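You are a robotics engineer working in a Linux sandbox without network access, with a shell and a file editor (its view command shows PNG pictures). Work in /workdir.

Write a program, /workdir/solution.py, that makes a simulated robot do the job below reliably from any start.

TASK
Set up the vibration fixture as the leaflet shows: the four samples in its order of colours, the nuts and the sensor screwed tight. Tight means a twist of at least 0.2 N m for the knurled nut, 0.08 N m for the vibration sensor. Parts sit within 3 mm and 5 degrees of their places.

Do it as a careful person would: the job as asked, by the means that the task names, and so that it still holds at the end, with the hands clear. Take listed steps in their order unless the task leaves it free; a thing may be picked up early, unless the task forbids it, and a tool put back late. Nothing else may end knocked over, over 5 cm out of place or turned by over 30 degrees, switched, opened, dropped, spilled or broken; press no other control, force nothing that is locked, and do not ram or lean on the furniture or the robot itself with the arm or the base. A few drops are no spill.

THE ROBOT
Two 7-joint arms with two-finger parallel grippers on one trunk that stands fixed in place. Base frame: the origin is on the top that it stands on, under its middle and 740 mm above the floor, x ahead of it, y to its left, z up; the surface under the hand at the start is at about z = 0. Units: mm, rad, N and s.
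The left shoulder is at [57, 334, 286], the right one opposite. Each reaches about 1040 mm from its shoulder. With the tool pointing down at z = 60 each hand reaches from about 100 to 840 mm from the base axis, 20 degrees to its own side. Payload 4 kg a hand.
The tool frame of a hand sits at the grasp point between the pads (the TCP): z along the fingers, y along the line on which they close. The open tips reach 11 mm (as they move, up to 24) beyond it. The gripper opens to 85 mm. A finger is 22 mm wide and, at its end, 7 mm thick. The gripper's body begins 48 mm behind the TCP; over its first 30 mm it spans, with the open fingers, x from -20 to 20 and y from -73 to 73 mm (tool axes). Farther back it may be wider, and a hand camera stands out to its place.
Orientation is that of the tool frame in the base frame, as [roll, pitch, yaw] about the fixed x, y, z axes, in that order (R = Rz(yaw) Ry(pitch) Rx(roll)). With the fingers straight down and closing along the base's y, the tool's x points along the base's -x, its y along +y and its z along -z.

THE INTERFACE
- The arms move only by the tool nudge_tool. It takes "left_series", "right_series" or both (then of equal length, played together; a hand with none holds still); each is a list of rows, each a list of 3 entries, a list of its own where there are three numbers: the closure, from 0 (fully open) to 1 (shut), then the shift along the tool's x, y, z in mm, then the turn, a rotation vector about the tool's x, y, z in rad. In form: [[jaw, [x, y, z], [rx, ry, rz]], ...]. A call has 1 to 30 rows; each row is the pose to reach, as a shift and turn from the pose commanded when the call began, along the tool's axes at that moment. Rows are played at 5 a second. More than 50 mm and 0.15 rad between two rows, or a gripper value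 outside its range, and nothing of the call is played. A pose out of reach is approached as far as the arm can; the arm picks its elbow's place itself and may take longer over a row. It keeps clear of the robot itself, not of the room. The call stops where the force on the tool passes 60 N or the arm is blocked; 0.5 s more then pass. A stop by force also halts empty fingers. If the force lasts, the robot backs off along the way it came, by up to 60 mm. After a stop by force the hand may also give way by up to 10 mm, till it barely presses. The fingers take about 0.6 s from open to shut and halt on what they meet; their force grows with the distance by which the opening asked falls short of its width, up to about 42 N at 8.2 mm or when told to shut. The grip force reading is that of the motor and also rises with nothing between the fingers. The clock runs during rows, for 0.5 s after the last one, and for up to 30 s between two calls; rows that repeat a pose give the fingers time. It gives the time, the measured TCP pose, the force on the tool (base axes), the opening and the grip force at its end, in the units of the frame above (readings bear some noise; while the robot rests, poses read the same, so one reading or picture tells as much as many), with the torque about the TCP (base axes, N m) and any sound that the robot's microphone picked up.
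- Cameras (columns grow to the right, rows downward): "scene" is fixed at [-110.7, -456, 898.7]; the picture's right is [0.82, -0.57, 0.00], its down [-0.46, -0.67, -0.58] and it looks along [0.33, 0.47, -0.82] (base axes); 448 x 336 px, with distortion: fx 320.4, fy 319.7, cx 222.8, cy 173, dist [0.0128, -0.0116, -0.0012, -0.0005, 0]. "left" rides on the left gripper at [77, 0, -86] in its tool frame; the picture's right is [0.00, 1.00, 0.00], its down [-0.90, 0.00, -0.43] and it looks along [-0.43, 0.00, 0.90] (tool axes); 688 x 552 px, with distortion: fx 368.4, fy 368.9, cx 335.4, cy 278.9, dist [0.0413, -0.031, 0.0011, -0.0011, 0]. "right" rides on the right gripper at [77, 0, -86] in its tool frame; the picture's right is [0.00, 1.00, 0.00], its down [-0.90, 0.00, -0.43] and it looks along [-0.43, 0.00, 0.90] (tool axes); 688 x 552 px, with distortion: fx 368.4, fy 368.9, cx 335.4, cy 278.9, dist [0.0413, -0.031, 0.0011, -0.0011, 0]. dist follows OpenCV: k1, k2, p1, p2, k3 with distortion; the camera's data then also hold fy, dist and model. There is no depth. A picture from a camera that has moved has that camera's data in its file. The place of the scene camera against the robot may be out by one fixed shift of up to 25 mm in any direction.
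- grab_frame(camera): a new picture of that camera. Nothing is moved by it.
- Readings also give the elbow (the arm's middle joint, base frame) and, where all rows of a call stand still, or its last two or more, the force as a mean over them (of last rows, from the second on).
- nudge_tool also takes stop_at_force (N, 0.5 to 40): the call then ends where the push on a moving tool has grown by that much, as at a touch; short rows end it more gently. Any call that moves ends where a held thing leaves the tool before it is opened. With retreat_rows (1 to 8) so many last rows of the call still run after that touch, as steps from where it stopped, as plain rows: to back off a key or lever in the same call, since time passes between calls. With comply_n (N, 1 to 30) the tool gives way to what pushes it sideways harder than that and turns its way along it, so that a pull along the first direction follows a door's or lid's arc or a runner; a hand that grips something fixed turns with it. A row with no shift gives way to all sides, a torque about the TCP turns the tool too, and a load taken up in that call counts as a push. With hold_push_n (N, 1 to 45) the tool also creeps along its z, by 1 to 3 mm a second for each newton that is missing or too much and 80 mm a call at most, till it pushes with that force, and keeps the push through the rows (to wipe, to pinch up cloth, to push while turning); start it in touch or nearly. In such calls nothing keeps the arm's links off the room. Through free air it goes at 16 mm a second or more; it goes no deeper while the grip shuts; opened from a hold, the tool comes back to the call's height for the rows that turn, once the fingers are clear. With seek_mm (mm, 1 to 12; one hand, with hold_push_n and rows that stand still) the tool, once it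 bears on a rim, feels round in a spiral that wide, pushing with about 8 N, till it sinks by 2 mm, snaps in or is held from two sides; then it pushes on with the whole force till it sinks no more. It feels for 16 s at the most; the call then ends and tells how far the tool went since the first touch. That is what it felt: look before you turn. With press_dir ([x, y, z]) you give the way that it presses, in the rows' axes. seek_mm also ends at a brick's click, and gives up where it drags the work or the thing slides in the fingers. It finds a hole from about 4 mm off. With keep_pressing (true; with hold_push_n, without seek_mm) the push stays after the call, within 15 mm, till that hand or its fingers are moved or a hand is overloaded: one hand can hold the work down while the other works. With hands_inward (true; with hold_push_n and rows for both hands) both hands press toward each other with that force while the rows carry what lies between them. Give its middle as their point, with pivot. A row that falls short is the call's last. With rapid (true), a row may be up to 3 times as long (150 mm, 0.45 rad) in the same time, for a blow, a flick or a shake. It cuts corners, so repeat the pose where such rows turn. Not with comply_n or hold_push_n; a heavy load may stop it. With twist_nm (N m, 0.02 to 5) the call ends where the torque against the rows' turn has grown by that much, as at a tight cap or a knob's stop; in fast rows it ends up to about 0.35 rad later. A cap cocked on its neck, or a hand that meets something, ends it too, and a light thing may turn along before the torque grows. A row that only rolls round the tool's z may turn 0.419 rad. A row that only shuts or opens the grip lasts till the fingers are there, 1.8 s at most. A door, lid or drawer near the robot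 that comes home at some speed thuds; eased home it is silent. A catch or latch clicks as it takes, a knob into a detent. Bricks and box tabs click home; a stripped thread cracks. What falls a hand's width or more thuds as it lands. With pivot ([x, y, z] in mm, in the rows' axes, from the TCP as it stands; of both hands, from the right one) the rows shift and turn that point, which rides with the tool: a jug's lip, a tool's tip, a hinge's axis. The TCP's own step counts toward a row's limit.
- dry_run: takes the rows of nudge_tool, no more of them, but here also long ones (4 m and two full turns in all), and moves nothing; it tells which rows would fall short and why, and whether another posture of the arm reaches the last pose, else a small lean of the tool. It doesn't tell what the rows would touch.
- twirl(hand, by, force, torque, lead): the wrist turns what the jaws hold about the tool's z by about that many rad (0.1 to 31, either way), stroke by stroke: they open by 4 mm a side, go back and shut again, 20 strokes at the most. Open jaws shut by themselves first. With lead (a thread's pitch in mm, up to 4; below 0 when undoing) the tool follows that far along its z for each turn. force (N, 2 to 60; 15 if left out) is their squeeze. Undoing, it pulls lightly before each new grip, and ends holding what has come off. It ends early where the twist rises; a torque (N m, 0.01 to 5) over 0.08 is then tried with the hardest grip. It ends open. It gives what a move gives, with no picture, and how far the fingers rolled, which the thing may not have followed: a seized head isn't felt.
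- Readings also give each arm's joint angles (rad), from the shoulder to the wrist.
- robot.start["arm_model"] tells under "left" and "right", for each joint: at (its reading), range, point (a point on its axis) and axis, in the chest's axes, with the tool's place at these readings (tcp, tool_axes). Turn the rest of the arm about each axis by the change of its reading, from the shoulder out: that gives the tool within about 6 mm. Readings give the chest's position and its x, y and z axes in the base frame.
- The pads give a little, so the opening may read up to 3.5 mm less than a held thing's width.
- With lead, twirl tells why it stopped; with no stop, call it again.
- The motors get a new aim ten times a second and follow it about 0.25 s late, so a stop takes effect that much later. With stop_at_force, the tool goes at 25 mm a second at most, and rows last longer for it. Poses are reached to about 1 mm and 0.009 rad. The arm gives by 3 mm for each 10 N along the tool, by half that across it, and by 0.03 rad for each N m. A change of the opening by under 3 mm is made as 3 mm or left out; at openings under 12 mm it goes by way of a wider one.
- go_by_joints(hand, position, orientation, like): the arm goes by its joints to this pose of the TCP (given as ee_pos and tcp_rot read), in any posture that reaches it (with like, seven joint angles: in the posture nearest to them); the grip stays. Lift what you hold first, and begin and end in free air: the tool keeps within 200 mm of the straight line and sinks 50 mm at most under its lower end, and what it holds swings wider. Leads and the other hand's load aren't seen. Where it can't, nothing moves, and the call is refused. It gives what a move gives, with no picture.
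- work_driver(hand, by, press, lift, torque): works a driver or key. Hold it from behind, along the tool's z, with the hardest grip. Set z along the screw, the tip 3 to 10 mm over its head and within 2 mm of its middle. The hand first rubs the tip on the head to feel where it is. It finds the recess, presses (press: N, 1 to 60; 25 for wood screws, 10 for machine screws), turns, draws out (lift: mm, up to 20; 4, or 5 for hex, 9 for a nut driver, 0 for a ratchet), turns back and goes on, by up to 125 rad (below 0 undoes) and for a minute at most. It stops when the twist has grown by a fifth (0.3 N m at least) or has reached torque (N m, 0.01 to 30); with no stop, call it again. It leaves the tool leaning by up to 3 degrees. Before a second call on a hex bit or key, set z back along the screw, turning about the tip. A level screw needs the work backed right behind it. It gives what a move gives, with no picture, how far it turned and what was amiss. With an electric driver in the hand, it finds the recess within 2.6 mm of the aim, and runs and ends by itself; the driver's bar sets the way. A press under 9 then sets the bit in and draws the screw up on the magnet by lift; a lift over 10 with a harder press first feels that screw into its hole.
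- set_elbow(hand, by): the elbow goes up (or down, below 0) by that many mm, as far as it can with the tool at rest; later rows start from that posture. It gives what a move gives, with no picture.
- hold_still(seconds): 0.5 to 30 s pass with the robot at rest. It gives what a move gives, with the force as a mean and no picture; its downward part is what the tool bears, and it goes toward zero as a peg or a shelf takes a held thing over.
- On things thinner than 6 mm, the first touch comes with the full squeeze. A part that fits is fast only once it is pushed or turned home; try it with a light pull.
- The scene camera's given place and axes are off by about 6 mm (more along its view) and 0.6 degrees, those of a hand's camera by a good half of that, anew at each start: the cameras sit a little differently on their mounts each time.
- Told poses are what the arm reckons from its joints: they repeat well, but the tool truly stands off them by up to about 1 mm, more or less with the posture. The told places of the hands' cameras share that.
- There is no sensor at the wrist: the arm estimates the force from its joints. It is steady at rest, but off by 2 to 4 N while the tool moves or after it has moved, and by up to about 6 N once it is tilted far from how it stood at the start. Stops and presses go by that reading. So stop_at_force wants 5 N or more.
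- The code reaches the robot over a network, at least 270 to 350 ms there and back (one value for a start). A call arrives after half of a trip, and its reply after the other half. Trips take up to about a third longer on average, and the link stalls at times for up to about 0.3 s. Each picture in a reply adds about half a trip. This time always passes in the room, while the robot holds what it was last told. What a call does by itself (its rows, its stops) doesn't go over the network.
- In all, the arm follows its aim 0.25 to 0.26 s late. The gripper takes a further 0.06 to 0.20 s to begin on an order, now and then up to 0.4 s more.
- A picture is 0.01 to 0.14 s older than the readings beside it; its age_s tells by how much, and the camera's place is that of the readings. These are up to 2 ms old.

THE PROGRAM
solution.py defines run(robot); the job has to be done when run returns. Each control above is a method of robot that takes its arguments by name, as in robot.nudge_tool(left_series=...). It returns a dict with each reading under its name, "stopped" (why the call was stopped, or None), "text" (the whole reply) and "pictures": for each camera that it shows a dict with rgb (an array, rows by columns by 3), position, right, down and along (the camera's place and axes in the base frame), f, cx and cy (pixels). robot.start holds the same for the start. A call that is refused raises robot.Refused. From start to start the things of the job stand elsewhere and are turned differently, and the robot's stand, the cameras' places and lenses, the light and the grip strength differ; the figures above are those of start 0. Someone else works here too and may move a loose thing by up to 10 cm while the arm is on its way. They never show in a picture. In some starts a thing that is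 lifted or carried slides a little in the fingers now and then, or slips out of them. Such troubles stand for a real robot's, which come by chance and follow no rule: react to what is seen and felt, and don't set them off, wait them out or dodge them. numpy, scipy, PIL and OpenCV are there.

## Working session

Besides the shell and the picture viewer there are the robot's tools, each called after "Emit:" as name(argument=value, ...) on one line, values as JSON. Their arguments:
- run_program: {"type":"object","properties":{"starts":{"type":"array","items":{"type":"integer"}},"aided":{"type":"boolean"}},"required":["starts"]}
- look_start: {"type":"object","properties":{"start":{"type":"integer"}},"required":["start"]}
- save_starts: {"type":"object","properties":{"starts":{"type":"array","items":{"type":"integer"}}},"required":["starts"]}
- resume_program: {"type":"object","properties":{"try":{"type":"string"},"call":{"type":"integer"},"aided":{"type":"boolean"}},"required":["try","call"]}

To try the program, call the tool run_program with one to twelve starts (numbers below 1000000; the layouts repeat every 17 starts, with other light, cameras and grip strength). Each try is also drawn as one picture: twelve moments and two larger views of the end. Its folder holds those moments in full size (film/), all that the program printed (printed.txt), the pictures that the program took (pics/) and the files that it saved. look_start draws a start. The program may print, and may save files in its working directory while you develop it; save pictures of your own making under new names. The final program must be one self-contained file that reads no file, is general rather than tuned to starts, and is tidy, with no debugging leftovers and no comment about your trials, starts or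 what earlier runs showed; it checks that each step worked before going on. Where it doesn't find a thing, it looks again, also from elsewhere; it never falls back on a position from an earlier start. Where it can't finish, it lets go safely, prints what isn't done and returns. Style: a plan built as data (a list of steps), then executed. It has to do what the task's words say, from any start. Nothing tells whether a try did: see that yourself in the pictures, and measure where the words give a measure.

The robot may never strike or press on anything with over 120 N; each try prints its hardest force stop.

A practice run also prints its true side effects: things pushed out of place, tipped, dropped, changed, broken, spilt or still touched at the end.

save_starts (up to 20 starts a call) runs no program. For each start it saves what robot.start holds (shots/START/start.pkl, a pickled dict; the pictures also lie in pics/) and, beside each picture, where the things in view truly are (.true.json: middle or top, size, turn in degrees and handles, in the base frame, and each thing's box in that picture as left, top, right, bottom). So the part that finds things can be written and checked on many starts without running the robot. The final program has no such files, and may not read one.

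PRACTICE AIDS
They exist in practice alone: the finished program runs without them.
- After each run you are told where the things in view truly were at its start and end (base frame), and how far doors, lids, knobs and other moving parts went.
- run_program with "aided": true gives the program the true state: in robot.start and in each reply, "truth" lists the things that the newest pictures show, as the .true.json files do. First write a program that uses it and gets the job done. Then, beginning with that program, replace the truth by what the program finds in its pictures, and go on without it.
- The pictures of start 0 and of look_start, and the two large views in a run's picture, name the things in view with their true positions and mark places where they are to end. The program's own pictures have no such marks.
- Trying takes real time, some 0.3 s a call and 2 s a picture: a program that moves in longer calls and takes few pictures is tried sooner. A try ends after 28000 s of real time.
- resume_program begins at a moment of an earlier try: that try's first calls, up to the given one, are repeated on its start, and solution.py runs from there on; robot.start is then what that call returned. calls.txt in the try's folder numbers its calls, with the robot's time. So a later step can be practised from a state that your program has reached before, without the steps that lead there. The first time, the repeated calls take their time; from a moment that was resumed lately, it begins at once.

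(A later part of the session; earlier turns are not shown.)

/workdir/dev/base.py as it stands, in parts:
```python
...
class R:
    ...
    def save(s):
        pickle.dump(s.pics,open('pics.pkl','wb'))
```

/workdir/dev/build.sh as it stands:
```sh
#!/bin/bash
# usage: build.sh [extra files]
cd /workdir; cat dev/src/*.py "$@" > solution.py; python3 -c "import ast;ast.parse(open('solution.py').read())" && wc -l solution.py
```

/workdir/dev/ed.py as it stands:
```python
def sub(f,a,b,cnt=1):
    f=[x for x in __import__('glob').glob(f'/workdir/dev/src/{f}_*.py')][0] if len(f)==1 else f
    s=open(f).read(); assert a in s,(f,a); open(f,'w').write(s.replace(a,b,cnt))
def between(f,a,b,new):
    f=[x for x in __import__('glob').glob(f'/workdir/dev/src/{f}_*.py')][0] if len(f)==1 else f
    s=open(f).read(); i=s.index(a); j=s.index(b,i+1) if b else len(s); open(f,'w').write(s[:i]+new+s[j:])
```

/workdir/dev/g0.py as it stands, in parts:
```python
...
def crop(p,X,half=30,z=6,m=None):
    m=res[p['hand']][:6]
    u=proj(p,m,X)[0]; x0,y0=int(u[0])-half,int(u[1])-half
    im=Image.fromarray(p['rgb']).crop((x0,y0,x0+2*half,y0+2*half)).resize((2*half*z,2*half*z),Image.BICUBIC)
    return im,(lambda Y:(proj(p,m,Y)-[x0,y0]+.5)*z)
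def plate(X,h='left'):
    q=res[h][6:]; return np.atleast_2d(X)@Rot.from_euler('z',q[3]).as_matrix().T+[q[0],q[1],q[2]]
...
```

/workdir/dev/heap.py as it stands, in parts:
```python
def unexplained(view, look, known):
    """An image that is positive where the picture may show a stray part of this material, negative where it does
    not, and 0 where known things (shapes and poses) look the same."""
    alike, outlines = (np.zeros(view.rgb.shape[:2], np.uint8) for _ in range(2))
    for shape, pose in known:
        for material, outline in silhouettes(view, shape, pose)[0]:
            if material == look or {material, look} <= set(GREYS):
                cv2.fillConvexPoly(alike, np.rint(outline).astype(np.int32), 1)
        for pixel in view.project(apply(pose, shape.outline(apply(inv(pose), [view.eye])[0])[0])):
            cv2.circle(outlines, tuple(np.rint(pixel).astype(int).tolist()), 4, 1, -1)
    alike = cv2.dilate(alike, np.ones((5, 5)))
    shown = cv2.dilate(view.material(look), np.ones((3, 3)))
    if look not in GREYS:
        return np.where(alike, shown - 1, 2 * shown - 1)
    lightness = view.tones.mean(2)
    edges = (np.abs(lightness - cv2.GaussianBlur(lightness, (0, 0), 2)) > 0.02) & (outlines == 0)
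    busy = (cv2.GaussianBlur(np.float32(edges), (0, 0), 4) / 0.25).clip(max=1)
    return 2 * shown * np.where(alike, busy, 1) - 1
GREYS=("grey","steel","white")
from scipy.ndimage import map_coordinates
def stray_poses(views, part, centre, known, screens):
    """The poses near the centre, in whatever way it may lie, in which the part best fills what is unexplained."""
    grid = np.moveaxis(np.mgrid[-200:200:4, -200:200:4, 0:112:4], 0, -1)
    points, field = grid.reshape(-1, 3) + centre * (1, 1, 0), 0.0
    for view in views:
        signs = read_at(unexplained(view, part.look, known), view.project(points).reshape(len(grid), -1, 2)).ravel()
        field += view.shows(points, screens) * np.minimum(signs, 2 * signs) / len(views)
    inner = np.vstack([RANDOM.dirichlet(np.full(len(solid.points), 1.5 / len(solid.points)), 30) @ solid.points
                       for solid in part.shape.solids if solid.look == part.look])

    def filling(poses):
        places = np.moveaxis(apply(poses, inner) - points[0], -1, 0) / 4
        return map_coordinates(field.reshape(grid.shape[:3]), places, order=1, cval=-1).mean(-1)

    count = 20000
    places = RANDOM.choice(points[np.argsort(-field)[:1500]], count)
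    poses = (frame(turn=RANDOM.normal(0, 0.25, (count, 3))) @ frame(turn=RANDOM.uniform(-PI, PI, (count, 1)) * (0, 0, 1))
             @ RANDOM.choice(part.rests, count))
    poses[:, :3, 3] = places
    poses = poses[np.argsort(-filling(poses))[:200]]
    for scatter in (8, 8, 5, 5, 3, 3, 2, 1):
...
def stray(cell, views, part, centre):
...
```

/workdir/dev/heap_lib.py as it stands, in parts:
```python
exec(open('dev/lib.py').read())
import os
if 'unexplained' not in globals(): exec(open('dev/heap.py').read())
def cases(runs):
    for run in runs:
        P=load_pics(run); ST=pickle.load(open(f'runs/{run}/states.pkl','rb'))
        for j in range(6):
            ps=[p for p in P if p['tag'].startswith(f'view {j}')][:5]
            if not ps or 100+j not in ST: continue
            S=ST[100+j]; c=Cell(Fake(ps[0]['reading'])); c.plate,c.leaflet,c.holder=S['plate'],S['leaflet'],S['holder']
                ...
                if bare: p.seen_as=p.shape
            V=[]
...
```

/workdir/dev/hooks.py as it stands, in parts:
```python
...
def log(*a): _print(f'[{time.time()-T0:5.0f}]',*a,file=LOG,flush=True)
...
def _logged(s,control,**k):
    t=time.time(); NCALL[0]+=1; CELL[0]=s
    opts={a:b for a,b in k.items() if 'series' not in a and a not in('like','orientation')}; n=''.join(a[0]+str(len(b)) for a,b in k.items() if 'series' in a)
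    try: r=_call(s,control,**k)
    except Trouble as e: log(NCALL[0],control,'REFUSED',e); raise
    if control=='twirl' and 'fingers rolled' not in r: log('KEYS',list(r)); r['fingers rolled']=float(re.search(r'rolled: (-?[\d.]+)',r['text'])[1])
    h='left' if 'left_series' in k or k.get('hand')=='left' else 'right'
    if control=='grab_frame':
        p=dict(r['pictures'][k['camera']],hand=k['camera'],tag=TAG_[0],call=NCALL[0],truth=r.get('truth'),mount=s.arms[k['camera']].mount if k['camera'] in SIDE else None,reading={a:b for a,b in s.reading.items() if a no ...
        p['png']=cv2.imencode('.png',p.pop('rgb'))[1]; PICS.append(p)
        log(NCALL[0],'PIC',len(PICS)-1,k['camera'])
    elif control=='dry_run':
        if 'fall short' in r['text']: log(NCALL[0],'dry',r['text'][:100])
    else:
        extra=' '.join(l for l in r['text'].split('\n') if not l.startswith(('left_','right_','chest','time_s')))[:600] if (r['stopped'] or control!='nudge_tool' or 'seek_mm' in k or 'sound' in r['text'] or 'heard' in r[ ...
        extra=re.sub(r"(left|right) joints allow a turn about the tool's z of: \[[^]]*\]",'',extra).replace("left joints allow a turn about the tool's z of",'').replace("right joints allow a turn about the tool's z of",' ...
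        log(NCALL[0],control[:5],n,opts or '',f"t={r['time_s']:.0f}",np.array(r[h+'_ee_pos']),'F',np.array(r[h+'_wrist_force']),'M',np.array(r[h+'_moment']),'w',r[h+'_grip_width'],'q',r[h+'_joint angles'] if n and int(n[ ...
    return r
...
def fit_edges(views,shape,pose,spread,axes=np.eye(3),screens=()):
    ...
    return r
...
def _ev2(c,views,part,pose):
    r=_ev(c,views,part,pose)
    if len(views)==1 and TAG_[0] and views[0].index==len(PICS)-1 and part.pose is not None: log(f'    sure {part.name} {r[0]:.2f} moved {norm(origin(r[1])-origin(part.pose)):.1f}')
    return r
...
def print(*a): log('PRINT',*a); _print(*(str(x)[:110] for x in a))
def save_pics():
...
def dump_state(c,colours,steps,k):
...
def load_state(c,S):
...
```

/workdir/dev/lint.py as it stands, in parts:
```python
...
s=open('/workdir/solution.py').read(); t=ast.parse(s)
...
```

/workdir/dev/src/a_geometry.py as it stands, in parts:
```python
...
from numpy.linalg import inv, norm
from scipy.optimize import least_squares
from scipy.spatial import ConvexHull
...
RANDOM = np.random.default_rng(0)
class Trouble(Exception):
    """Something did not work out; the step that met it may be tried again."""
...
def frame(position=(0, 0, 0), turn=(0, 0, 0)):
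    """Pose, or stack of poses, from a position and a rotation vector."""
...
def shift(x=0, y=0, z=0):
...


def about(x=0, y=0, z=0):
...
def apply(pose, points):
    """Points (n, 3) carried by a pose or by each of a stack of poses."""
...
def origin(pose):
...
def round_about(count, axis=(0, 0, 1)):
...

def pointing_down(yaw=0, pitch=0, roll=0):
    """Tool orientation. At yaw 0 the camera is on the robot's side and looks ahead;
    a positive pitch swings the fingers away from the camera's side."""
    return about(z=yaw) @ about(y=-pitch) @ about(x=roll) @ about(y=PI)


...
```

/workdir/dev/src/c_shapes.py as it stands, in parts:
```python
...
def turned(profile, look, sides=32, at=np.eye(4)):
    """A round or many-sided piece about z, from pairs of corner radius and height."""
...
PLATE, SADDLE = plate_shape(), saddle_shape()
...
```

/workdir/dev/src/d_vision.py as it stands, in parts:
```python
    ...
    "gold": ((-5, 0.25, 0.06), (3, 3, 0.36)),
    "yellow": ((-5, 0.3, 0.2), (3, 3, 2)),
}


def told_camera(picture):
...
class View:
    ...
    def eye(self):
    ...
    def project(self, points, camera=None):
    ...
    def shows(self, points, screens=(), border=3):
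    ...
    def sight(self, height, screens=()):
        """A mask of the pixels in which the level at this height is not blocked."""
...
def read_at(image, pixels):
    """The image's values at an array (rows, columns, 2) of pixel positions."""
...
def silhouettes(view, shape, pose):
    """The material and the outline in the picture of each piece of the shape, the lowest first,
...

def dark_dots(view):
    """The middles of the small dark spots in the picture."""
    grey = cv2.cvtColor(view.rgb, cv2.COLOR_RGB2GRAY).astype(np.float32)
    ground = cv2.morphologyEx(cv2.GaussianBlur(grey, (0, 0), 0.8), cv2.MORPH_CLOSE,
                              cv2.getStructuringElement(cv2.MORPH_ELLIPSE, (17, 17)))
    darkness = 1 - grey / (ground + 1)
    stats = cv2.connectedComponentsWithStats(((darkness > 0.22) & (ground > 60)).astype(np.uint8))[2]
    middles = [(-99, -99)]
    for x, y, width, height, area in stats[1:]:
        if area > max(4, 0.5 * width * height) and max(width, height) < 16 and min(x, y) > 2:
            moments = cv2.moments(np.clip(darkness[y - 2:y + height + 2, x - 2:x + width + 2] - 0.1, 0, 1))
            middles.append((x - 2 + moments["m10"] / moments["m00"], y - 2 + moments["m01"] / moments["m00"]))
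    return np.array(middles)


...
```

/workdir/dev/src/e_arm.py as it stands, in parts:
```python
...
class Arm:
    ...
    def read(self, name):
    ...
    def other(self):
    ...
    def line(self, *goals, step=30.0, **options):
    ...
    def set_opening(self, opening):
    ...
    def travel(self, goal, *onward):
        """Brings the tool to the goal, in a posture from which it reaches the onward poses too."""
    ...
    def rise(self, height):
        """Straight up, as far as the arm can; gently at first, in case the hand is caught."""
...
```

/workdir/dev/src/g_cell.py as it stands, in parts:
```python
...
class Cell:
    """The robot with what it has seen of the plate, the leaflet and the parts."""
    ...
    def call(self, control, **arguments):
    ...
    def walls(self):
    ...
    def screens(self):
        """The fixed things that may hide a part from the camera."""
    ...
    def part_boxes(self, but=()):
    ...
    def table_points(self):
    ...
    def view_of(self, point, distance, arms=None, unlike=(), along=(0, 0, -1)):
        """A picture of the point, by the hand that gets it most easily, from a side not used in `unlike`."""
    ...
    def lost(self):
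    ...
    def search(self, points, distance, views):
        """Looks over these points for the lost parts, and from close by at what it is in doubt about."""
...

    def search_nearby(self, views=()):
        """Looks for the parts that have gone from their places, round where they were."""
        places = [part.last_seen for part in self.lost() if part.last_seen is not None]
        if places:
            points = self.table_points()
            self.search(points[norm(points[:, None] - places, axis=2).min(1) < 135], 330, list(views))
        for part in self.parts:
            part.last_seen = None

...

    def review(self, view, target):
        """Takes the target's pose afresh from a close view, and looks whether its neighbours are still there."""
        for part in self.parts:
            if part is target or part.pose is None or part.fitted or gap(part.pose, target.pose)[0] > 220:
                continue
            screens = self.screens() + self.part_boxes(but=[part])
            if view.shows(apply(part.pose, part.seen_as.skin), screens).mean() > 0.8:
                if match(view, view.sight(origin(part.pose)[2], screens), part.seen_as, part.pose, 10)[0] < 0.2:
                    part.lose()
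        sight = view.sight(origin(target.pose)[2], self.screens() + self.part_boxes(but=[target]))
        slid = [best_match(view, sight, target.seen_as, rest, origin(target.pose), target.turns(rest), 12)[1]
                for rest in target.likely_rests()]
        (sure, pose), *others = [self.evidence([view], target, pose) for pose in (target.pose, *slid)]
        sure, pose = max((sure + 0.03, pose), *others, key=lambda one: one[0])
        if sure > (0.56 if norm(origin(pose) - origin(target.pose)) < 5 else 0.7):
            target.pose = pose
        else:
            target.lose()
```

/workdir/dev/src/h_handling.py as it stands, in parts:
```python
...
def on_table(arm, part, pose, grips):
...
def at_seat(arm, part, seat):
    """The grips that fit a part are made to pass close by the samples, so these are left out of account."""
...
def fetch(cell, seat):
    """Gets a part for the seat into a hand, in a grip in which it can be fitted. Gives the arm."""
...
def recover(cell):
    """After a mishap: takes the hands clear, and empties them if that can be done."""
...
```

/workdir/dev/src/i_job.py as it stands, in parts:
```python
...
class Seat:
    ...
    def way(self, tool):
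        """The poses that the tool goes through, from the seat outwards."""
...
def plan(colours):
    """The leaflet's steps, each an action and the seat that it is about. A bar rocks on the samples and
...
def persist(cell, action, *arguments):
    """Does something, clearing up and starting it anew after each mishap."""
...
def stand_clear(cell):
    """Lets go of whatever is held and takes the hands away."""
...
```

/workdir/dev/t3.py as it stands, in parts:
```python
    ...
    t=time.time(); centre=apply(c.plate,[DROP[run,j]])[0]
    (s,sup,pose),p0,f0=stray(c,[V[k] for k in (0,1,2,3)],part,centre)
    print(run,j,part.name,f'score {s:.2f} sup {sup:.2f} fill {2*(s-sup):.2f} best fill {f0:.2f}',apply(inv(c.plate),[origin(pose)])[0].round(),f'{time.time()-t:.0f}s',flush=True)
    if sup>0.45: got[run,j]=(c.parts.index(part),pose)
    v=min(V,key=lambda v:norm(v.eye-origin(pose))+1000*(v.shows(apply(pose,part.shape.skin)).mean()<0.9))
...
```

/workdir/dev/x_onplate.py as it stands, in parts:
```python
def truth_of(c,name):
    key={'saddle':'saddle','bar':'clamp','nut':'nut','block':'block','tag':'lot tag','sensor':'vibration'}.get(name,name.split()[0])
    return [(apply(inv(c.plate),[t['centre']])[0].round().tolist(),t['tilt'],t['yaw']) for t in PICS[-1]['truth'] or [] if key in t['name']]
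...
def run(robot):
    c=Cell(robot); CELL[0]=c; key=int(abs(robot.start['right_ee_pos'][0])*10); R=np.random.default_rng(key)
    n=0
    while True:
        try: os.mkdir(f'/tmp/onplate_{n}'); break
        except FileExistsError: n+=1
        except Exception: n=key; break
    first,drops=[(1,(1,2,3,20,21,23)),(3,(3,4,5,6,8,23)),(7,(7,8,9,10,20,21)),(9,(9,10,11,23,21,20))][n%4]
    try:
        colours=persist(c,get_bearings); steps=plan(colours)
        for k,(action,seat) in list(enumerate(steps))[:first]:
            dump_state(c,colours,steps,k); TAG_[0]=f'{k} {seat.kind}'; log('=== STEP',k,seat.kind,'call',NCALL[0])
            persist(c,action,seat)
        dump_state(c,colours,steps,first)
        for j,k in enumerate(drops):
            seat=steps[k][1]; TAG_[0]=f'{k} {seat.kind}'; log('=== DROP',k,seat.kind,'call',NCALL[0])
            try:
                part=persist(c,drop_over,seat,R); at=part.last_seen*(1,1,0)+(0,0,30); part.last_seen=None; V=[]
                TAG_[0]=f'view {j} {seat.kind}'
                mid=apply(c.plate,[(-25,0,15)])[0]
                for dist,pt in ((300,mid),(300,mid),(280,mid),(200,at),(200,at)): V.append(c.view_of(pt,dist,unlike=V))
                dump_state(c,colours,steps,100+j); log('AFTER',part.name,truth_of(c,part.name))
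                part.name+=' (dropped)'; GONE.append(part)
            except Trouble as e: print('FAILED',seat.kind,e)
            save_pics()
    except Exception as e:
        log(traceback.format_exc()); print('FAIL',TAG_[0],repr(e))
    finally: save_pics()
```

View /workdir/dev/m1.png

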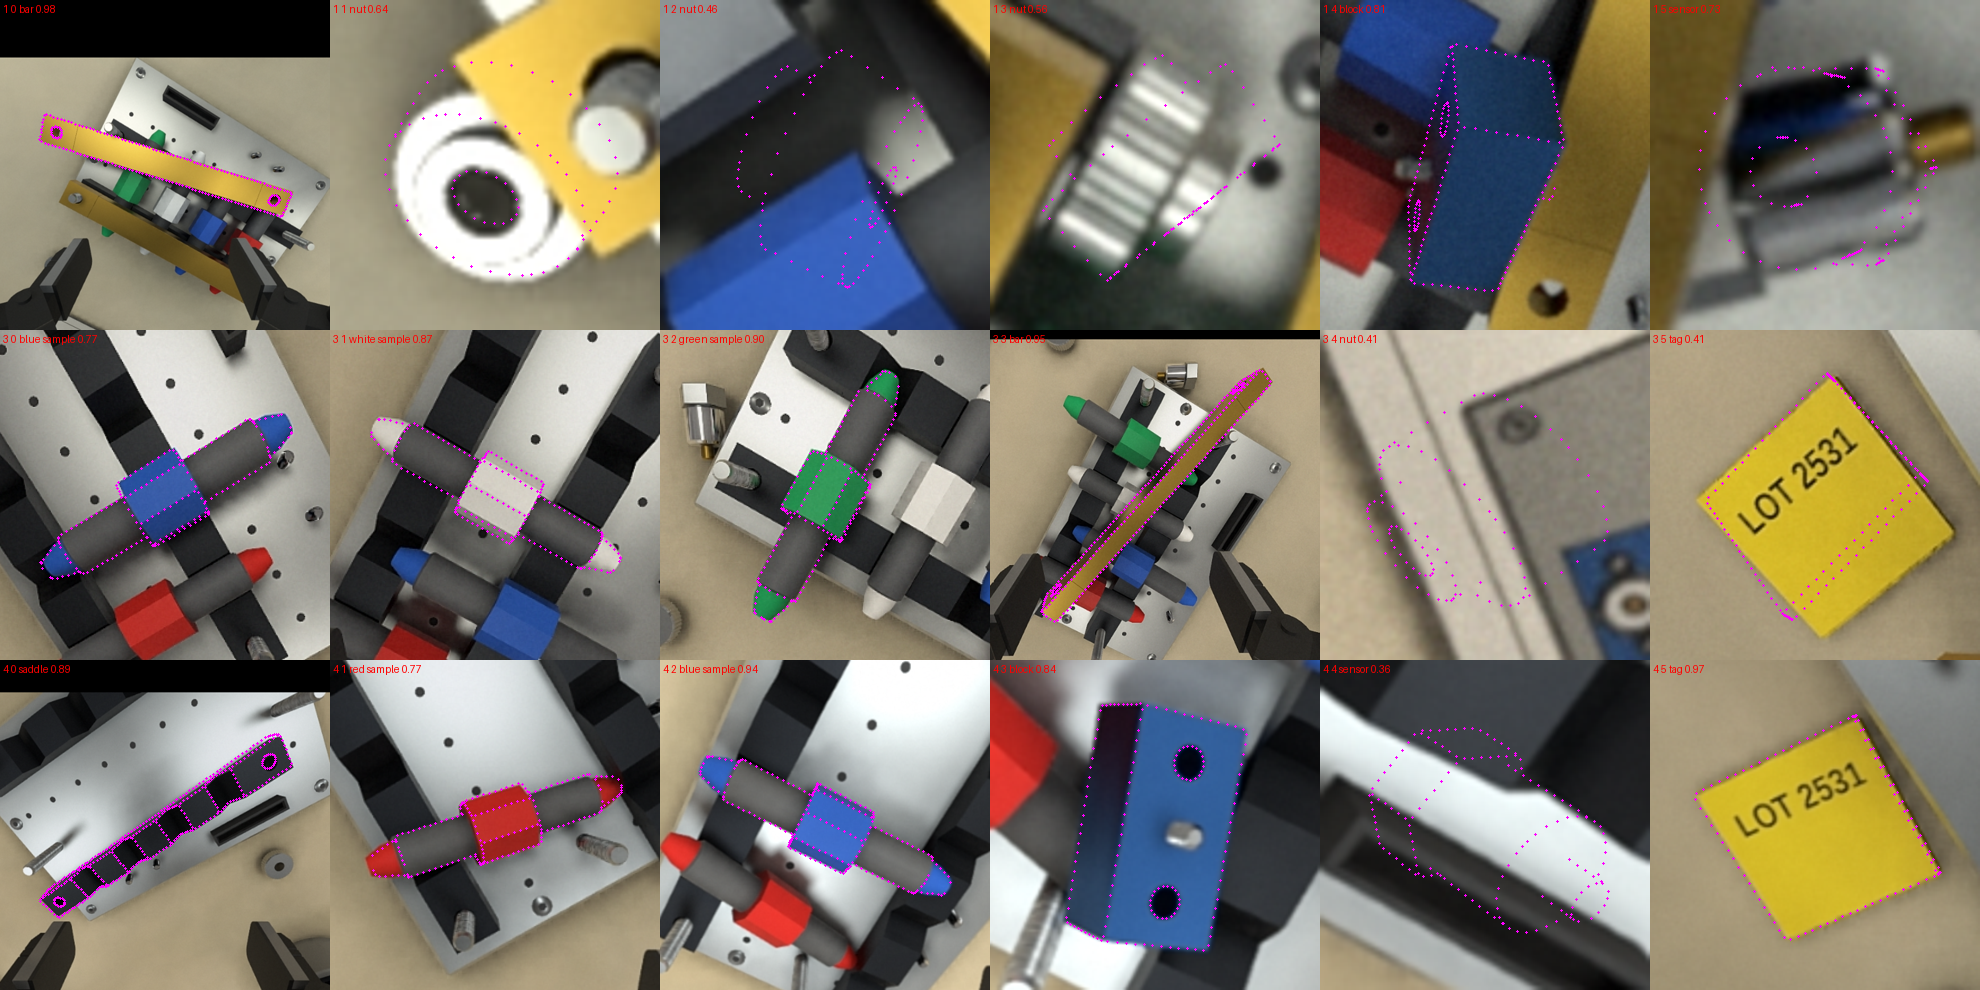

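```bash
cd /workdir; cat > dev/t.py <<'EOF'
exec(open('dev/ed.py').read())
sub('a','from scipy.optimize','from scipy.ndimage import map_coordinates\nfrom scipy.optimize')
sub('a','''def pointing_down(''','''def scattered(count, shifts, turns):
    """Random poses, with these spreads along and about the axes."""
    return frame(RANDOM.normal(0, shifts, (count, 3)), RANDOM.normal(0, turns, (count, 3)))


def pointing_down(''')
sub('d','''    "yellow": ((-5, 0.3, 0.2), (3, 3, 2)),
}
''','''    "yellow": ((-5, 0.3, 0.2), (3, 3, 2)),
}
GREYS = {"grey", "steel", "white"}
''')
sub('d','def dark_dots(','''def unexplained(view, look, known):
    """An image that is 1 where the picture shows a stray thing of this material, -2 where it does not, and 0 where
    a known thing (a shape and its pose) looks the same. Among greys, only unexpected edges give a thing away."""
    alike, outlines = (np.zeros(view.rgb.shape[:2], np.uint8) for _ in range(2))
    for shape, pose in known:
        for material, outline in silhouettes(view, shape, pose)[0]:
            if material == look or {material, look} <= GREYS:
                cv2.fillConvexPoly(alike, np.rint(outline).astype(np.int32), 1)
        for pixel in view.project(apply(pose, shape.outline(apply(inv(pose), [view.eye])[0])[0])):
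            cv2.circle(outlines, np.rint(pixel).astype(int).tolist(), 4, 1, -1)
    lightness, like_known = view.tones.mean(2), 0.0
    if look in GREYS:
        edges = (np.abs(lightness - cv2.GaussianBlur(lightness, (0, 0), 2)) > 0.02) & (outlines == 0)
        like_known = np.interp(cv2.GaussianBlur(np.float32(edges), (0, 0), 4), (0, 0.125, 0.25), (-2, 0, 1))
    shown = cv2.dilate(view.material(look), np.ones((3, 3)))
    return np.float32(np.where(shown, np.where(cv2.dilate(alike, np.ones((5, 5))), like_known, 1), -2))


class StrayVolume:
    """The space round a point in which the views agree that a stray part of this kind may be."""

    STEP = 4.0

    def __init__(self, cell, views, part, point):
        known = [(PLATE, cell.plate), *((other.seen_as, other.pose) for other in cell.parts if other.pose is not None)]
        grid = np.moveaxis(np.mgrid[-50:50, -50:50, 0:28], 0, -1) * self.STEP + (*point[:2], 0)
        self.views, self.part, self.screens = views, part, cell.screens() + cell.part_boxes()
        self.points, self.field = grid.reshape(-1, 3), np.zeros(grid.shape[:3])
        for view in views:
            signs = unexplained(view, part.look, known)
            signs = np.minimum(signs, np.float32(view.sight(0, cell.walls()) > 0.99))
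            signs = read_at(signs, view.project(self.points).reshape(len(grid), -1, 2)).ravel()
            self.field += (signs * view.shows(self.points, self.screens)).reshape(self.field.shape) / len(views)
        self.inner = np.vstack([RANDOM.dirichlet(np.full(len(solid.points), 1.5 / len(solid.points)), 30) @ solid.points
                                for solid in part.shape.solids if solid.look == part.look])

    def filling(self, poses):
        places = np.moveaxis(apply(poses, self.inner) - self.points[0], -1, 0) / self.STEP
        return map_coordinates(self.field, places, order=1, cval=-2).mean(-1)

    def tumbled(self, places):
        """The part at these places, each time in one of the ways in which it lies, but turned and tipped by chance."""
        poses = scattered(len(places), 0, 0.25) @ scattered(len(places), 0, (0, 0, 9))
        poses = poses @ RANDOM.choice(self.part.rests, len(places))
        poses[:, :3, 3] = places
        return poses

    def fullest(self):
        """Poses in which the part fills the volume well, the best first."""
        poses = self.tumbled(RANDOM.choice(self.points[np.argsort(-self.field.ravel())[:1500]], 20000))
        poses = poses[np.argsort(-self.filling(poses))[:200]]
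        for spread in (8, 8, 5, 5, 3, 3, 2, 1):
            steps = scattered(25, spread, spread / max(self.part.shape.radius, 50))
            tried = poses[:, None] @ np.concatenate(([np.eye(4)], steps))
            poses = tried[np.arange(len(poses)), self.filling(tried).argmax(1)]
        return poses[np.argsort(-self.filling(poses))]

    def fitted(self, pose):
        shape = self.part.shape
        turn = min(4 / shape.radius, 0.2)
        pose, support = fit_edges(self.views, shape, pose, (3, 3, 3, turn, turn, turn), screens=self.screens)
        return support + 0.4 * min(self.filling(pose[None])[0], 0.4), pose

    def best(self):
        """How sure the best find is, and its pose. A small part fills the volume however it is turned."""
        poses = self.fullest()
        poses = [*poses[:120:2], *self.tumbled(origin(poses[:160 if self.part.shape.radius < 40 else 1]))]
        for count in (15, 4, 1):
            scores, poses = zip(*sorted(map(self.fitted, poses), key=lambda one: -one[0])[:count])
        return scores[0], poses[0]


def dark_dots(''')
between('g','    def search_nearby(','    def review(','''    def search_heap(self, part, point):
        """Looks from all sides for a part that may lie on or against other things, and then from closer by."""
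        views, sure, pose = [], 0.0, shift(*point[:2], 30)
        for distance, tilts in ((300, 0.3), (200, 0.55)):
            for turn in scattered(1, 0, (0, 0, 9)) @ round_about(3) @ about(y=tilts):
                with suppress(NoWay):
                    views.append(self.view_of(origin(pose), distance, unlike=views, along=-turn[:3, 2]))
            sure, pose = StrayVolume(self, views, part, point).best() if views else (sure, pose)
            if sure < 0.45:
                return
        if sure > 0.72:
            part.pose = pose

    def search_nearby(self, views=()):
        """Looks for the parts that have gone from their places, round where they were. A steel part may well have
        rolled away, and is easily mistaken on the fixture, so it is only looked for on the table here."""
        places = [part.last_seen for part in self.lost() if part.last_seen is not None]
        if places:
            points = self.table_points()
            self.search(points[norm(points[:, None] - places, axis=2).min(1) < 135], 330, list(views))
        for part in self.lost():
            if part.last_seen is not None and part.handled and part.look != "steel":
                self.search_heap(part, part.last_seen)
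        for part in self.parts:
            part.last_seen = None

    def loose(self, name):
        return [part for part in self.parts if part.name == name and not part.fitted and part.pose is not None]

    def at_hand(self, name):
        """The loose parts of this kind. If none is known, the table is searched for them, and then the fixture."""
        for distance in (440, 320):
            if not self.loose(name):
                self.search(self.table_points(), distance, [])
        for part in self.lost():
            if not self.loose(name) and part.name == name:
                part.handled, part.seen_as = True, part.shape
                self.search_heap(part, apply(self.plate, [(-25, 0, 0)])[0])
        if not self.loose(name):
            raise Trouble(f"no {name} is to be found")
        return self.loose(name)

''')
sub('g','''        if sure > (0.56 if norm(origin(pose) - origin(target.pose)) < 5 else 0.7):
''','''        enough = 0.56 if self.on_table(np.array([(*origin(pose)[:2], 5)]))[0] else 0.45
        if sure > (enough if norm(origin(pose) - origin(target.pose)) < 5 else 0.7):
''')
sub('g','distance, tilts in','distance, tilt in'); sub('g','about(y=tilts)','about(y=tilt)')
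sub('dev/t3.py','(s,sup,pose),p0,f0=stray(c,[V[k] for k in (0,1,2,3)],part,centre)','SV=StrayVolume(c,V,part,centre); s,pose=SV.best(); f0=SV.filling(pose[None])[0]; sup=s-0.4*min(f0,.4)')
sub('dev/t3.py',"fill {2*(s-sup):.2f} best fill","fill"); sub('dev/t3.py',"sup>0.45","s>0.72")
EOF
python3 dev/t.py; dev/build.sh; python3 dev/lint.py; python3 dev/t3.py 025_start1 025_start3 025_start4
```

```text
2244 solution.py
used once: ['__post_init__']
undefined: set()
long: [] blank runs: 0
025_start1 0 bar score 1.05 sup 0.89 fill 0.83 [-30. -40.  37.] 6s
025_start1 1 nut score 0.94 sup 0.78 fill 0.44 [ 26. 137. -11.] 11s
025_start1 2 nut score 0.58 sup 0.49 fill 0.24 [-14.   2.   7.] 11s
025_start1 3 nut score 0.91 sup 0.75 fill 0.65 [ 13. -96.  12.] 12s
025_start1 4 block score 0.97 sup 0.81 fill 0.65 [-23.  36.  42.] 14s
025_start1 5 sensor score 0.86 sup 0.81 fill 0.12 [-64.  43.   9.] 13s
025_start3 0 blue sample score 0.95 sup 0.79 fill 0.72 [-31.  22.  29.] 5s
025_start3 1 white sample score 0.89 sup 0.79 fill 0.27 [  1. -20.  24.] 6s
025_start3 2 green sample score 1.04 sup 0.88 fill 0.67 [ 22. -62.  29.] 6s
025_start3 3 bar score 1.08 sup 0.92 fill 0.72 [ -6. -39.  46.] 7s
025_start3 4 nut score 0.65 sup 0.49 fill 0.42 [  -3. -104.   16.] 11s
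025_start3 5 tag score 0.49 sup 0.35 fill 0.36 [-57. -59.  32.] 13s
025_start4 0 saddle score 1.00 sup 0.84 fill 0.87 [-63.  21.  10.] 7s
025_start4 1 red sample score 0.94 sup 0.78 fill 0.60 [-0. 68. 18.] 6s
025_start4 2 blue sample score 0.99 sup 0.83 fill 0.71 [-4. 18. 24.] 6s
025_start4 3 block score 1.07 sup 0.91 fill 0.66 [-42.  66.  20.] 13s
025_start4 4 sensor score 0.62 sup 0.55 fill 0.17 [-89. 111.  -2.] 12s
025_start4 5 tag score 1.05 sup 0.97 fill 0.18 [-142.   10.  -17.] 12s
```

```bash
cd /workdir; cat > dev/t4.py <<'EOF'
from PIL import Image
im=Image.open('dev/m1.png'); W=Image.new('RGB',(330*5,330))
for k,i in enumerate((1,3,5,11,16)): W.paste(im.crop(((i%6)*330,(i//6)*330,(i%6+1)*330,(i//6+1)*330)),(k*330,0))
W.save('dev/m2.png')
EOF
python3 dev/t4.py
```

```text
(no output)
```

View /workdir/dev/m2.png

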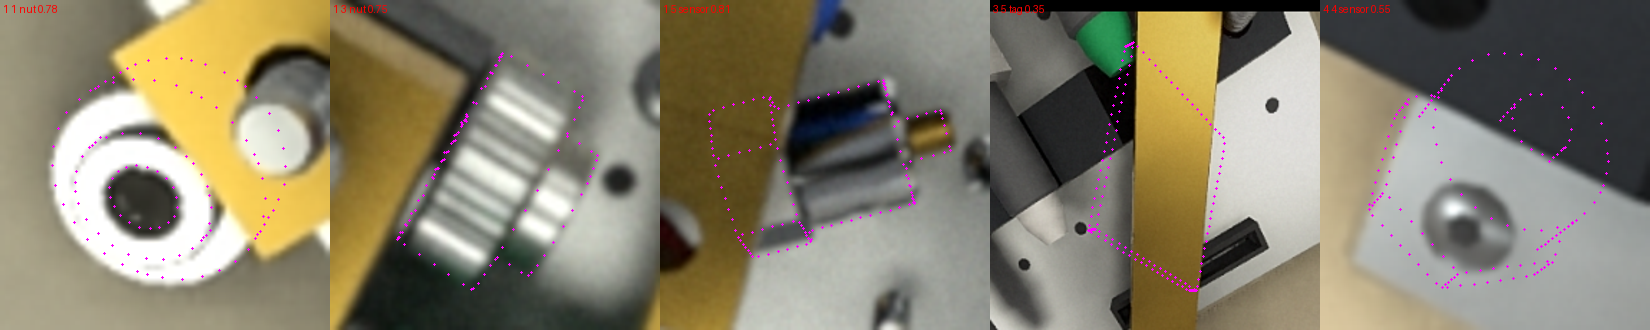

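```bash
cd /workdir; cat > dev/t.py <<'EOF'
exec(open('dev/ed.py').read())
between('d','def unexplained(','class StrayVolume','''def unexplained(view, look, known):
    """An image that is 1 where the picture shows a stray thing of this material, -2 where it does not, and 0 where
    a known thing (a shape and its pose) looks the same. Among greys, only unexpected edges give a thing away,
    and so it is with steel, which mirrors what is round it."""
    alike, outlines = (np.zeros(view.rgb.shape[:2], np.uint8) for _ in range(2))
    for shape, pose in known:
        for material, outline in silhouettes(view, shape, pose)[0]:
            if look in (material, "steel") or {material, look} <= GREYS or {material, look} <= YELLOWS:
                cv2.fillConvexPoly(alike, np.rint(outline).astype(np.int32), 1)
        for pixel in view.project(apply(pose, shape.outline(apply(inv(pose), [view.eye])[0])[0])):
            cv2.circle(outlines, np.rint(pixel).astype(int).tolist(), 4, 1, -1)
    alike, lightness, like_known = cv2.dilate(alike, np.ones((5, 5))), view.tones.mean(2), 0.0
    if look in GREYS:
        edges = (np.abs(lightness - cv2.GaussianBlur(lightness, (0, 0), 2)) > 0.02) & (outlines == 0)
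        like_known = np.interp(cv2.GaussianBlur(np.float32(edges), (0, 0), 4), (0, 0.125, 0.25), (-2, 0, 1))
    shown = cv2.dilate(view.material(look), np.ones((3, 3))) + alike * (look == "steel")
    return np.float32(np.where(shown, np.where(alike, like_known, 1), -2))


''')
sub('d','GREYS = {"grey", "steel", "white"}','GREYS, YELLOWS = {"grey", "steel", "white"}, {"gold", "yellow"}')
EOF
python3 dev/t.py; dev/build.sh; python3 dev/lint.py; python3 dev/t3.py 025_start1 025_start3 025_start4 | grep "nut\|sensor\|tag"
```

```text
2245 solution.py
used once: ['__post_init__']
undefined: set()
long: [] blank runs: 0
025_start1 1 nut score 0.70 sup 0.54 fill 0.46 [-86. -44.  14.] 12s
025_start1 2 nut score 0.83 sup 0.67 fill 0.41 [ 26. 136. -15.] 12s
025_start1 3 nut score 0.92 sup 0.76 fill 0.82 [ 13. -96.  12.] 12s
025_start1 5 sensor score 0.98 sup 0.82 fill 0.47 [-65.  42.   9.] 13s
025_start3 4 nut score 0.69 sup 0.53 fill 0.58 [-87. -63.  14.] 13s
025_start3 5 tag score 0.55 sup 0.39 fill 0.46 [-111.  -34.   23.] 14s
025_start4 4 sensor score 1.00 sup 0.84 fill 0.65 [-70.  39.  25.] 14s
025_start4 5 tag score 1.06 sup 0.97 fill 0.23 [-142.   10.  -17.] 13s
```

```bash
cd /workdir; cat > dev/t.py <<'EOF'
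exec(open('dev/ed.py').read())
sub('d','''            if look in (material, "steel") or {material, look} <= GREYS or {material, look} <= YELLOWS:
                cv2.fillConvexPoly(alike, np.rint(outline).astype(np.int32), 1)
''','''            corners = np.rint(outline).astype(np.int32)
            cv2.polylines(outlines, [corners], True, 1, 7)
            if look in (material, "steel") or {material, look} <= GREYS or {material, look} <= YELLOWS:
                cv2.fillConvexPoly(alike, corners, 1)
''')
EOF
python3 dev/t.py; dev/build.sh; python3 dev/lint.py; python3 dev/t3.py 025_start1 025_start3 025_start4 | grep "nut\|sensor\|tag\|white"
cat > dev/x_heap.py <<'EOF'


exec(open('/workdir/dev/x_onplate.py').read()) if False else None
def truth_of(c,name):
    key={'saddle':'saddle','bar':'clamp','nut':'nut','block':'block','tag':'lot tag','sensor':'vibration'}.get(name,name.split()[0])
    return [(apply(inv(c.plate),[t['centre']])[0].round().tolist(),t['tilt'],t['yaw']) for t in PICS[-1]['truth'] or [] if key in t['name']]
def drop_over(c,seat,R):
    arm=fetch(c,seat); part=arm.load
    like=at_seat(arm,part,seat)[arm.grip].like
    goal=seat.way(c.plate@seat.pose@like@inv(arm.hold))[-1]
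    arm.travel(goal); arm.line(shift(z=R.uniform(-12,15))@arm.aim)
    here=origin(inv(c.plate)@arm.aim@arm.hold)
    to=np.array((R.uniform(-100,50),R.uniform(-110,110)))
    d=c.plate[:3,:2]@(to-here[:2])*R.uniform(0,1)**2
    up=max(0,(75 if seat.kind!='tag' else 90)-here[2])*(norm(d)>15)
    with suppress(Trouble): arm.line(shift(z=up)@arm.aim,shift(*d[:2],up)@arm.aim)
    part.last_seen=origin(arm.aim@arm.hold); arm.load=None
    arm.set_opening(arm.grip.width+8)
    arm.rise(160); arm.set_opening(85); log('DROPPED',part.name,apply(inv(c.plate),[part.last_seen])[0])
    c.call('grab_frame',camera=arm.side); log('LIES',truth_of(c,part.name))
_best=StrayVolume.best
def _best2(s):
    r=_best(s); c=CELL[0]; log('  HEAP',s.part.name,f'{r[0]:.2f}',apply(inv(c.plate),[origin(r[1])])[0].round(),truth_of(c,s.part.name)); return r
StrayVolume.best=_best2
def run(robot):
    c=Cell(robot); CELL[0]=c; key=int(abs(robot.start['right_ee_pos'][0])*10); R=np.random.default_rng(key)
    drops={R.choice((0,1)),*R.choice((2,3,4,5),2,replace=False),R.choice((6,7)),11,20,21,23}
    try:
        if 'RESUME' in globals(): colours,steps,k0=load_state(c,pickle.loads(base64.b64decode(RESUME)))
        else: colours=persist(c,get_bearings); steps=plan(colours); k0=0
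        for k,(action,seat) in list(enumerate(steps))[k0:]:
            if 12<=k<20 or k==22: continue
            dump_state(c,colours,steps,k); TAG_[0]=f'{k} {seat.kind}'; log('=== STEP',k,seat.kind,'call',NCALL[0])
            try:
                if k in drops: persist(c,drop_over,seat,R)
                dump_state(c,colours,steps,k) if k in drops else None
                persist(c,action,seat)
                if k in drops: print('OK',seat.kind)
            except Trouble as e:
                print('FAILED',seat.kind,e)
                if k<8: break
                recover(c)
                for p in c.lost(): p.last_seen=None
            save_pics()
        stand_clear(c)
    except Exception as e:
        log(traceback.format_exc()); print('FAIL',TAG_[0],repr(e))
    finally: save_pics()
TRIES=4
EOF
sed -i '/if False else None/d' dev/x_heap.py; dev/build.sh dev/hooks.py dev/x_heap.py
```

```text
2247 solution.py
used once: ['__post_init__']
undefined: set()
long: [] blank runs: 0
025_start1 1 nut score 0.94 sup 0.78 fill 0.50 [ 26. 137. -11.] 11s
025_start1 2 nut score 0.55 sup 0.50 fill 0.13 [-95. 112.  -4.] 11s
025_start1 3 nut score 0.92 sup 0.76 fill 0.65 [ 13. -96.  12.] 11s
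025_start1 5 sensor score 0.99 sup 0.83 fill 0.42 [-64.  43.   9.] 12s
025_start3 1 white sample score 0.89 sup 0.79 fill 0.26 [  1. -21.  23.] 5s
025_start3 4 nut score 0.69 sup 0.53 fill 0.43 [  -8. -108.    2.] 11s
025_start3 5 tag score 0.52 sup 0.36 fill 0.50 [-55. -63.  27.] 12s
025_start4 4 sensor score 0.96 sup 0.84 fill 0.31 [-70.  39.  25.] 13s
025_start4 5 tag score 1.02 sup 0.96 fill 0.14 [-142.   10.  -17.] 12s
2395 solution.py
```

Emit:
run_program(starts=[0,5,6,9], aided=true)

```text
start 0: the program ran to its end; ended at 4999 s after 2135 calls; force stops 0; side effects: none; picture: runs/026_start0/film.png
truly, at the start (base frame, mm): vee saddle middle [334.0, 217.0, 10.0], turned -11.0 degrees; clamp bar middle [255.0, 345.0, 6.0], turned -175.0 degrees; vee saddle middle [341.0, 291.0, 10.0], turned -179.0 degrees; clamp bar middle [261.0, 453.0, 6.0], turned 21.0 degrees; red mated pair middle [502.0, -163.0, 13.0], turned -161.0 degrees; blue mated pair middle [392.0, -77.0, 13.0], turned -78.0 degrees; white mated pair middle [378.0, -377.0, 13.0], turned 162.0 degrees; green mated pair middle [212.0, -388.0, 13.0], turned -180.0 degrees; sensor block middle [367.0, -256.0, 14.0], turned 75.0 degrees; lot tag middle [294.0, -258.0, 31.0], turned -103.0 degrees; knurled nut middle [434.0, 33.0, 8.0], turned 129.0 degrees; knurled nut middle [166.0, -154.0, 8.0], turned 117.0 degrees; knurled nut middle [154.0, 19.0, 8.0], turned -65.0 degrees; knurled nut middle [259.0, -116.0, 8.0], turned 171.0 degrees; vibration sensor middle [394.0, -151.0, 9.0], turned 163.0 degrees; leaflet middle [583.0, 151.0, 133.0], turned -92.0 degrees
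truly, at the end (base frame, mm): vee saddle middle [269.0, 50.0, 28.0], turned -90.0 degrees; clamp bar middle [333.0, 50.0, 56.0], turned 90.0 degrees; vee saddle middle [332.0, 51.0, 28.0], turned -90.0 degrees; clamp bar middle [269.0, 50.0, 56.0], turned -90.0 degrees; red mated pair middle [301.0, 114.0, 41.0], turned -90.0 degrees; blue mated pair middle [301.0, 72.0, 41.0], turned -90.0 degrees; white mated pair middle [303.0, 30.0, 41.0], turned -90.0 degrees; green mated pair middle [306.0, -12.0, 41.0], turned -90.0 degrees; sensor block middle [214.0, 95.0, 32.0], turned -91.0 degrees; lot tag middle [233.0, -4.0, 33.0], turned 90.0 degrees; knurled nut middle [332.0, 146.0, 69.0], turned -73.0 degrees; knurled nut middle [332.0, -46.0, 69.0], turned -70.0 degrees; knurled nut middle [245.0, -1.0, 26.0], turned -149.0 degrees; knurled nut middle [268.0, 146.0, 69.0], turned -32.0 degrees; vibration sensor middle [214.0, 95.0, 56.0], turned -32.0 degrees
OK saddle
OK red sample
OK green sample
OK bar
Mishap: no hand can get at the nut
Mishap: no hand can get at the nut
Mishap: the nut is no longer where it was
Mishap: the nut was not between the fingers as it should be
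FAILED nut 4 tries have failed
Mishap: no hand can get at the block
Mishap: the block is no longer where it was
OK block
OK sensor
Mishap: the tag is no longer where it was
Mishap: no hand can get at the tag
Mishap: no hand can get at the tag
Mishap: the tag is no longer where it was
FAILED tag 4 tries have failed

start 5: the program ran to its end; ended at 2461 s after 1062 calls; force stops 0; side effects: none; picture: runs/026_start5/film.png
truly, at the start (base frame, mm): vee saddle middle [189.0, 212.0, 10.0], turned 178.0 degrees; clamp bar middle [321.0, 346.0, 6.0], turned -1.0 degrees; vee saddle middle [272.0, 285.0, 10.0], turned -1.0 degrees; clamp bar middle [229.0, 444.0, 6.0], turned -165.0 degrees; red mated pair middle [277.0, -201.0, 13.0], turned -16.0 degrees; blue mated pair middle [33.0, -177.0, 13.0], turned -40.0 degrees; white mated pair middle [482.0, -281.0, 13.0], turned -176.0 degrees; green mated pair middle [381.0, -395.0, 13.0], turned -72.0 degrees; sensor block middle [405.0, 136.0, 14.0], turned 154.0 degrees; lot tag middle [390.0, -300.0, 31.0], turned -80.0 degrees; knurled nut middle [406.0, -92.0, 8.0], turned 107.0 degrees; knurled nut middle [77.0, -25.0, 8.0], turned -83.0 degrees; knurled nut middle [116.0, 36.0, 8.0], turned 28.0 degrees; knurled nut middle [253.0, -315.0, 8.0], turned 115.0 degrees; vibration sensor middle [136.0, -263.0, 9.0], turned 55.0 degrees; tag holder middle [390.0, -300.0, 12.0], turned -80.0 degrees
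truly, at the end (base frame, mm): 
Mishap: no hand can get at the saddle
Mishap: the saddle is no longer where it was
Mishap: no hand can get at the saddle
OK saddle
Mishap: no hand can get at the saddle
Mishap: no hand can get at the saddle
Mishap: no hand can get at the saddle
Mishap: no hand can get at the saddle
FAILED saddle 4 tries have failed

start 6: the program ran to its end; ended at 1884 s after 799 calls; force stops 0; side effects: none; picture: runs/026_start6/film.png
truly, at the start (base frame, mm): vee saddle middle [671.0, 289.0, 10.0], turned -32.0 degrees; clamp bar middle [488.0, 300.0, 6.0], turned -25.0 degrees; vee saddle middle [396.0, 267.0, 10.0], turned -51.0 degrees; clamp bar middle [708.0, 405.0, 6.0], turned -57.0 degrees; red mated pair middle [-71.0, -182.0, 13.0], turned 32.0 degrees; blue mated pair middle [151.0, 235.0, 13.0], turned -131.0 degrees; white mated pair middle [109.0, -65.0, 13.0], turned 172.0 degrees; green mated pair middle [-53.0, 120.0, 13.0], turned 116.0 degrees; sensor block middle [353.0, 6.0, 14.0], turned 28.0 degrees; lot tag middle [123.0, -222.0, 31.0], turned -154.0 degrees; knurled nut middle [106.0, 104.0, 8.0], turned 130.0 degrees; knurled nut middle [20.0, 239.0, 8.0], turned -173.0 degrees; knurled nut middle [280.0, -159.0, 8.0], turned 133.0 degrees; vibration sensor middle [48.0, -137.0, 9.0], turned -30.0 degrees; leaflet middle [527.0, -46.0, 133.0], turned -128.0 degrees
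truly, at the end (base frame, mm): vee saddle middle [288.0, 104.0, 29.0], turned -123.0 degrees; clamp bar middle [488.0, 300.0, 6.0], turned -25.0 degrees; vee saddle middle [341.0, 84.0, 28.0], turned -135.0 degrees; clamp bar middle [708.0, 405.0, 6.0], turned -57.0 degrees; red mated pair middle [-71.0, -182.0, 13.0], turned 32.0 degrees; blue mated pair middle [151.0, 235.0, 13.0], turned -131.0 degrees; white mated pair middle [109.0, -65.0, 13.0], turned 172.0 degrees; green mated pair middle [-53.0, 120.0, 13.0], turned 116.0 degrees; sensor block middle [353.0, 6.0, 14.0], turned 28.0 degrees; lot tag middle [123.0, -222.0, 31.0], turned -154.0 degrees; knurled nut middle [106.0, 104.0, 8.0], turned 130.0 degrees; knurled nut middle [20.0, 239.0, 8.0], turned -173.0 degrees; knurled nut middle [280.0, -159.0, 8.0], turned 133.0 degrees; vibration sensor middle [48.0, -137.0, 9.0], turned -30.0 degrees
OK saddle
Mishap: no hand can get at the saddle
Mishap: no hand can get at the saddle
Mishap: no hand can get at the saddle
Mishap: no hand can get at the saddle
FAILED saddle 4 tries have failed

start 9: the program ran to its end; ended at 1680 s after 734 calls; force stops 0; side effects: none; picture: runs/026_start9/film.png
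truly, at the start (base frame, mm): vee saddle middle [297.0, 217.0, 10.0], turned -8.0 degrees; clamp bar middle [240.0, 355.0, 6.0], turned -4.0 degrees; vee saddle middle [314.0, 296.0, 10.0], turned -3.0 degrees; clamp bar middle [352.0, 498.0, 6.0], turned -79.0 degrees; red mated pair middle [107.0, -187.0, 13.0], turned 119.0 degrees; blue mated pair middle [25.0, -256.0, 13.0], turned -90.0 degrees; white mated pair middle [199.0, -365.0, 13.0], turned -67.0 degrees; green mated pair middle [538.0, -132.0, 13.0], turned 73.0 degrees; sensor block middle [261.0, -261.0, 14.0], turned -129.0 degrees; lot tag middle [398.0, -342.0, 31.0], turned -89.0 degrees; knurled nut middle [494.0, -218.0, 8.0], turned -81.0 degrees; knurled nut middle [334.0, -271.0, 8.0], turned 124.0 degrees; knurled nut middle [275.0, -141.0, 8.0], turned 79.0 degrees; vibration sensor middle [151.0, 25.0, 9.0], turned -108.0 degrees; leaflet middle [547.0, 138.0, 133.0], turned -88.0 degrees; tag holder middle [398.0, -342.0, 12.0], turned -89.0 degrees
truly, at the end (base frame, mm): 
OK saddle
Mishap: no hand can get at the saddle
Mishap: no hand can get at the saddle
Mishap: no hand can get at the saddle
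Mishap: no hand can get at the saddle
FAILED saddle 4 tries have failed
```

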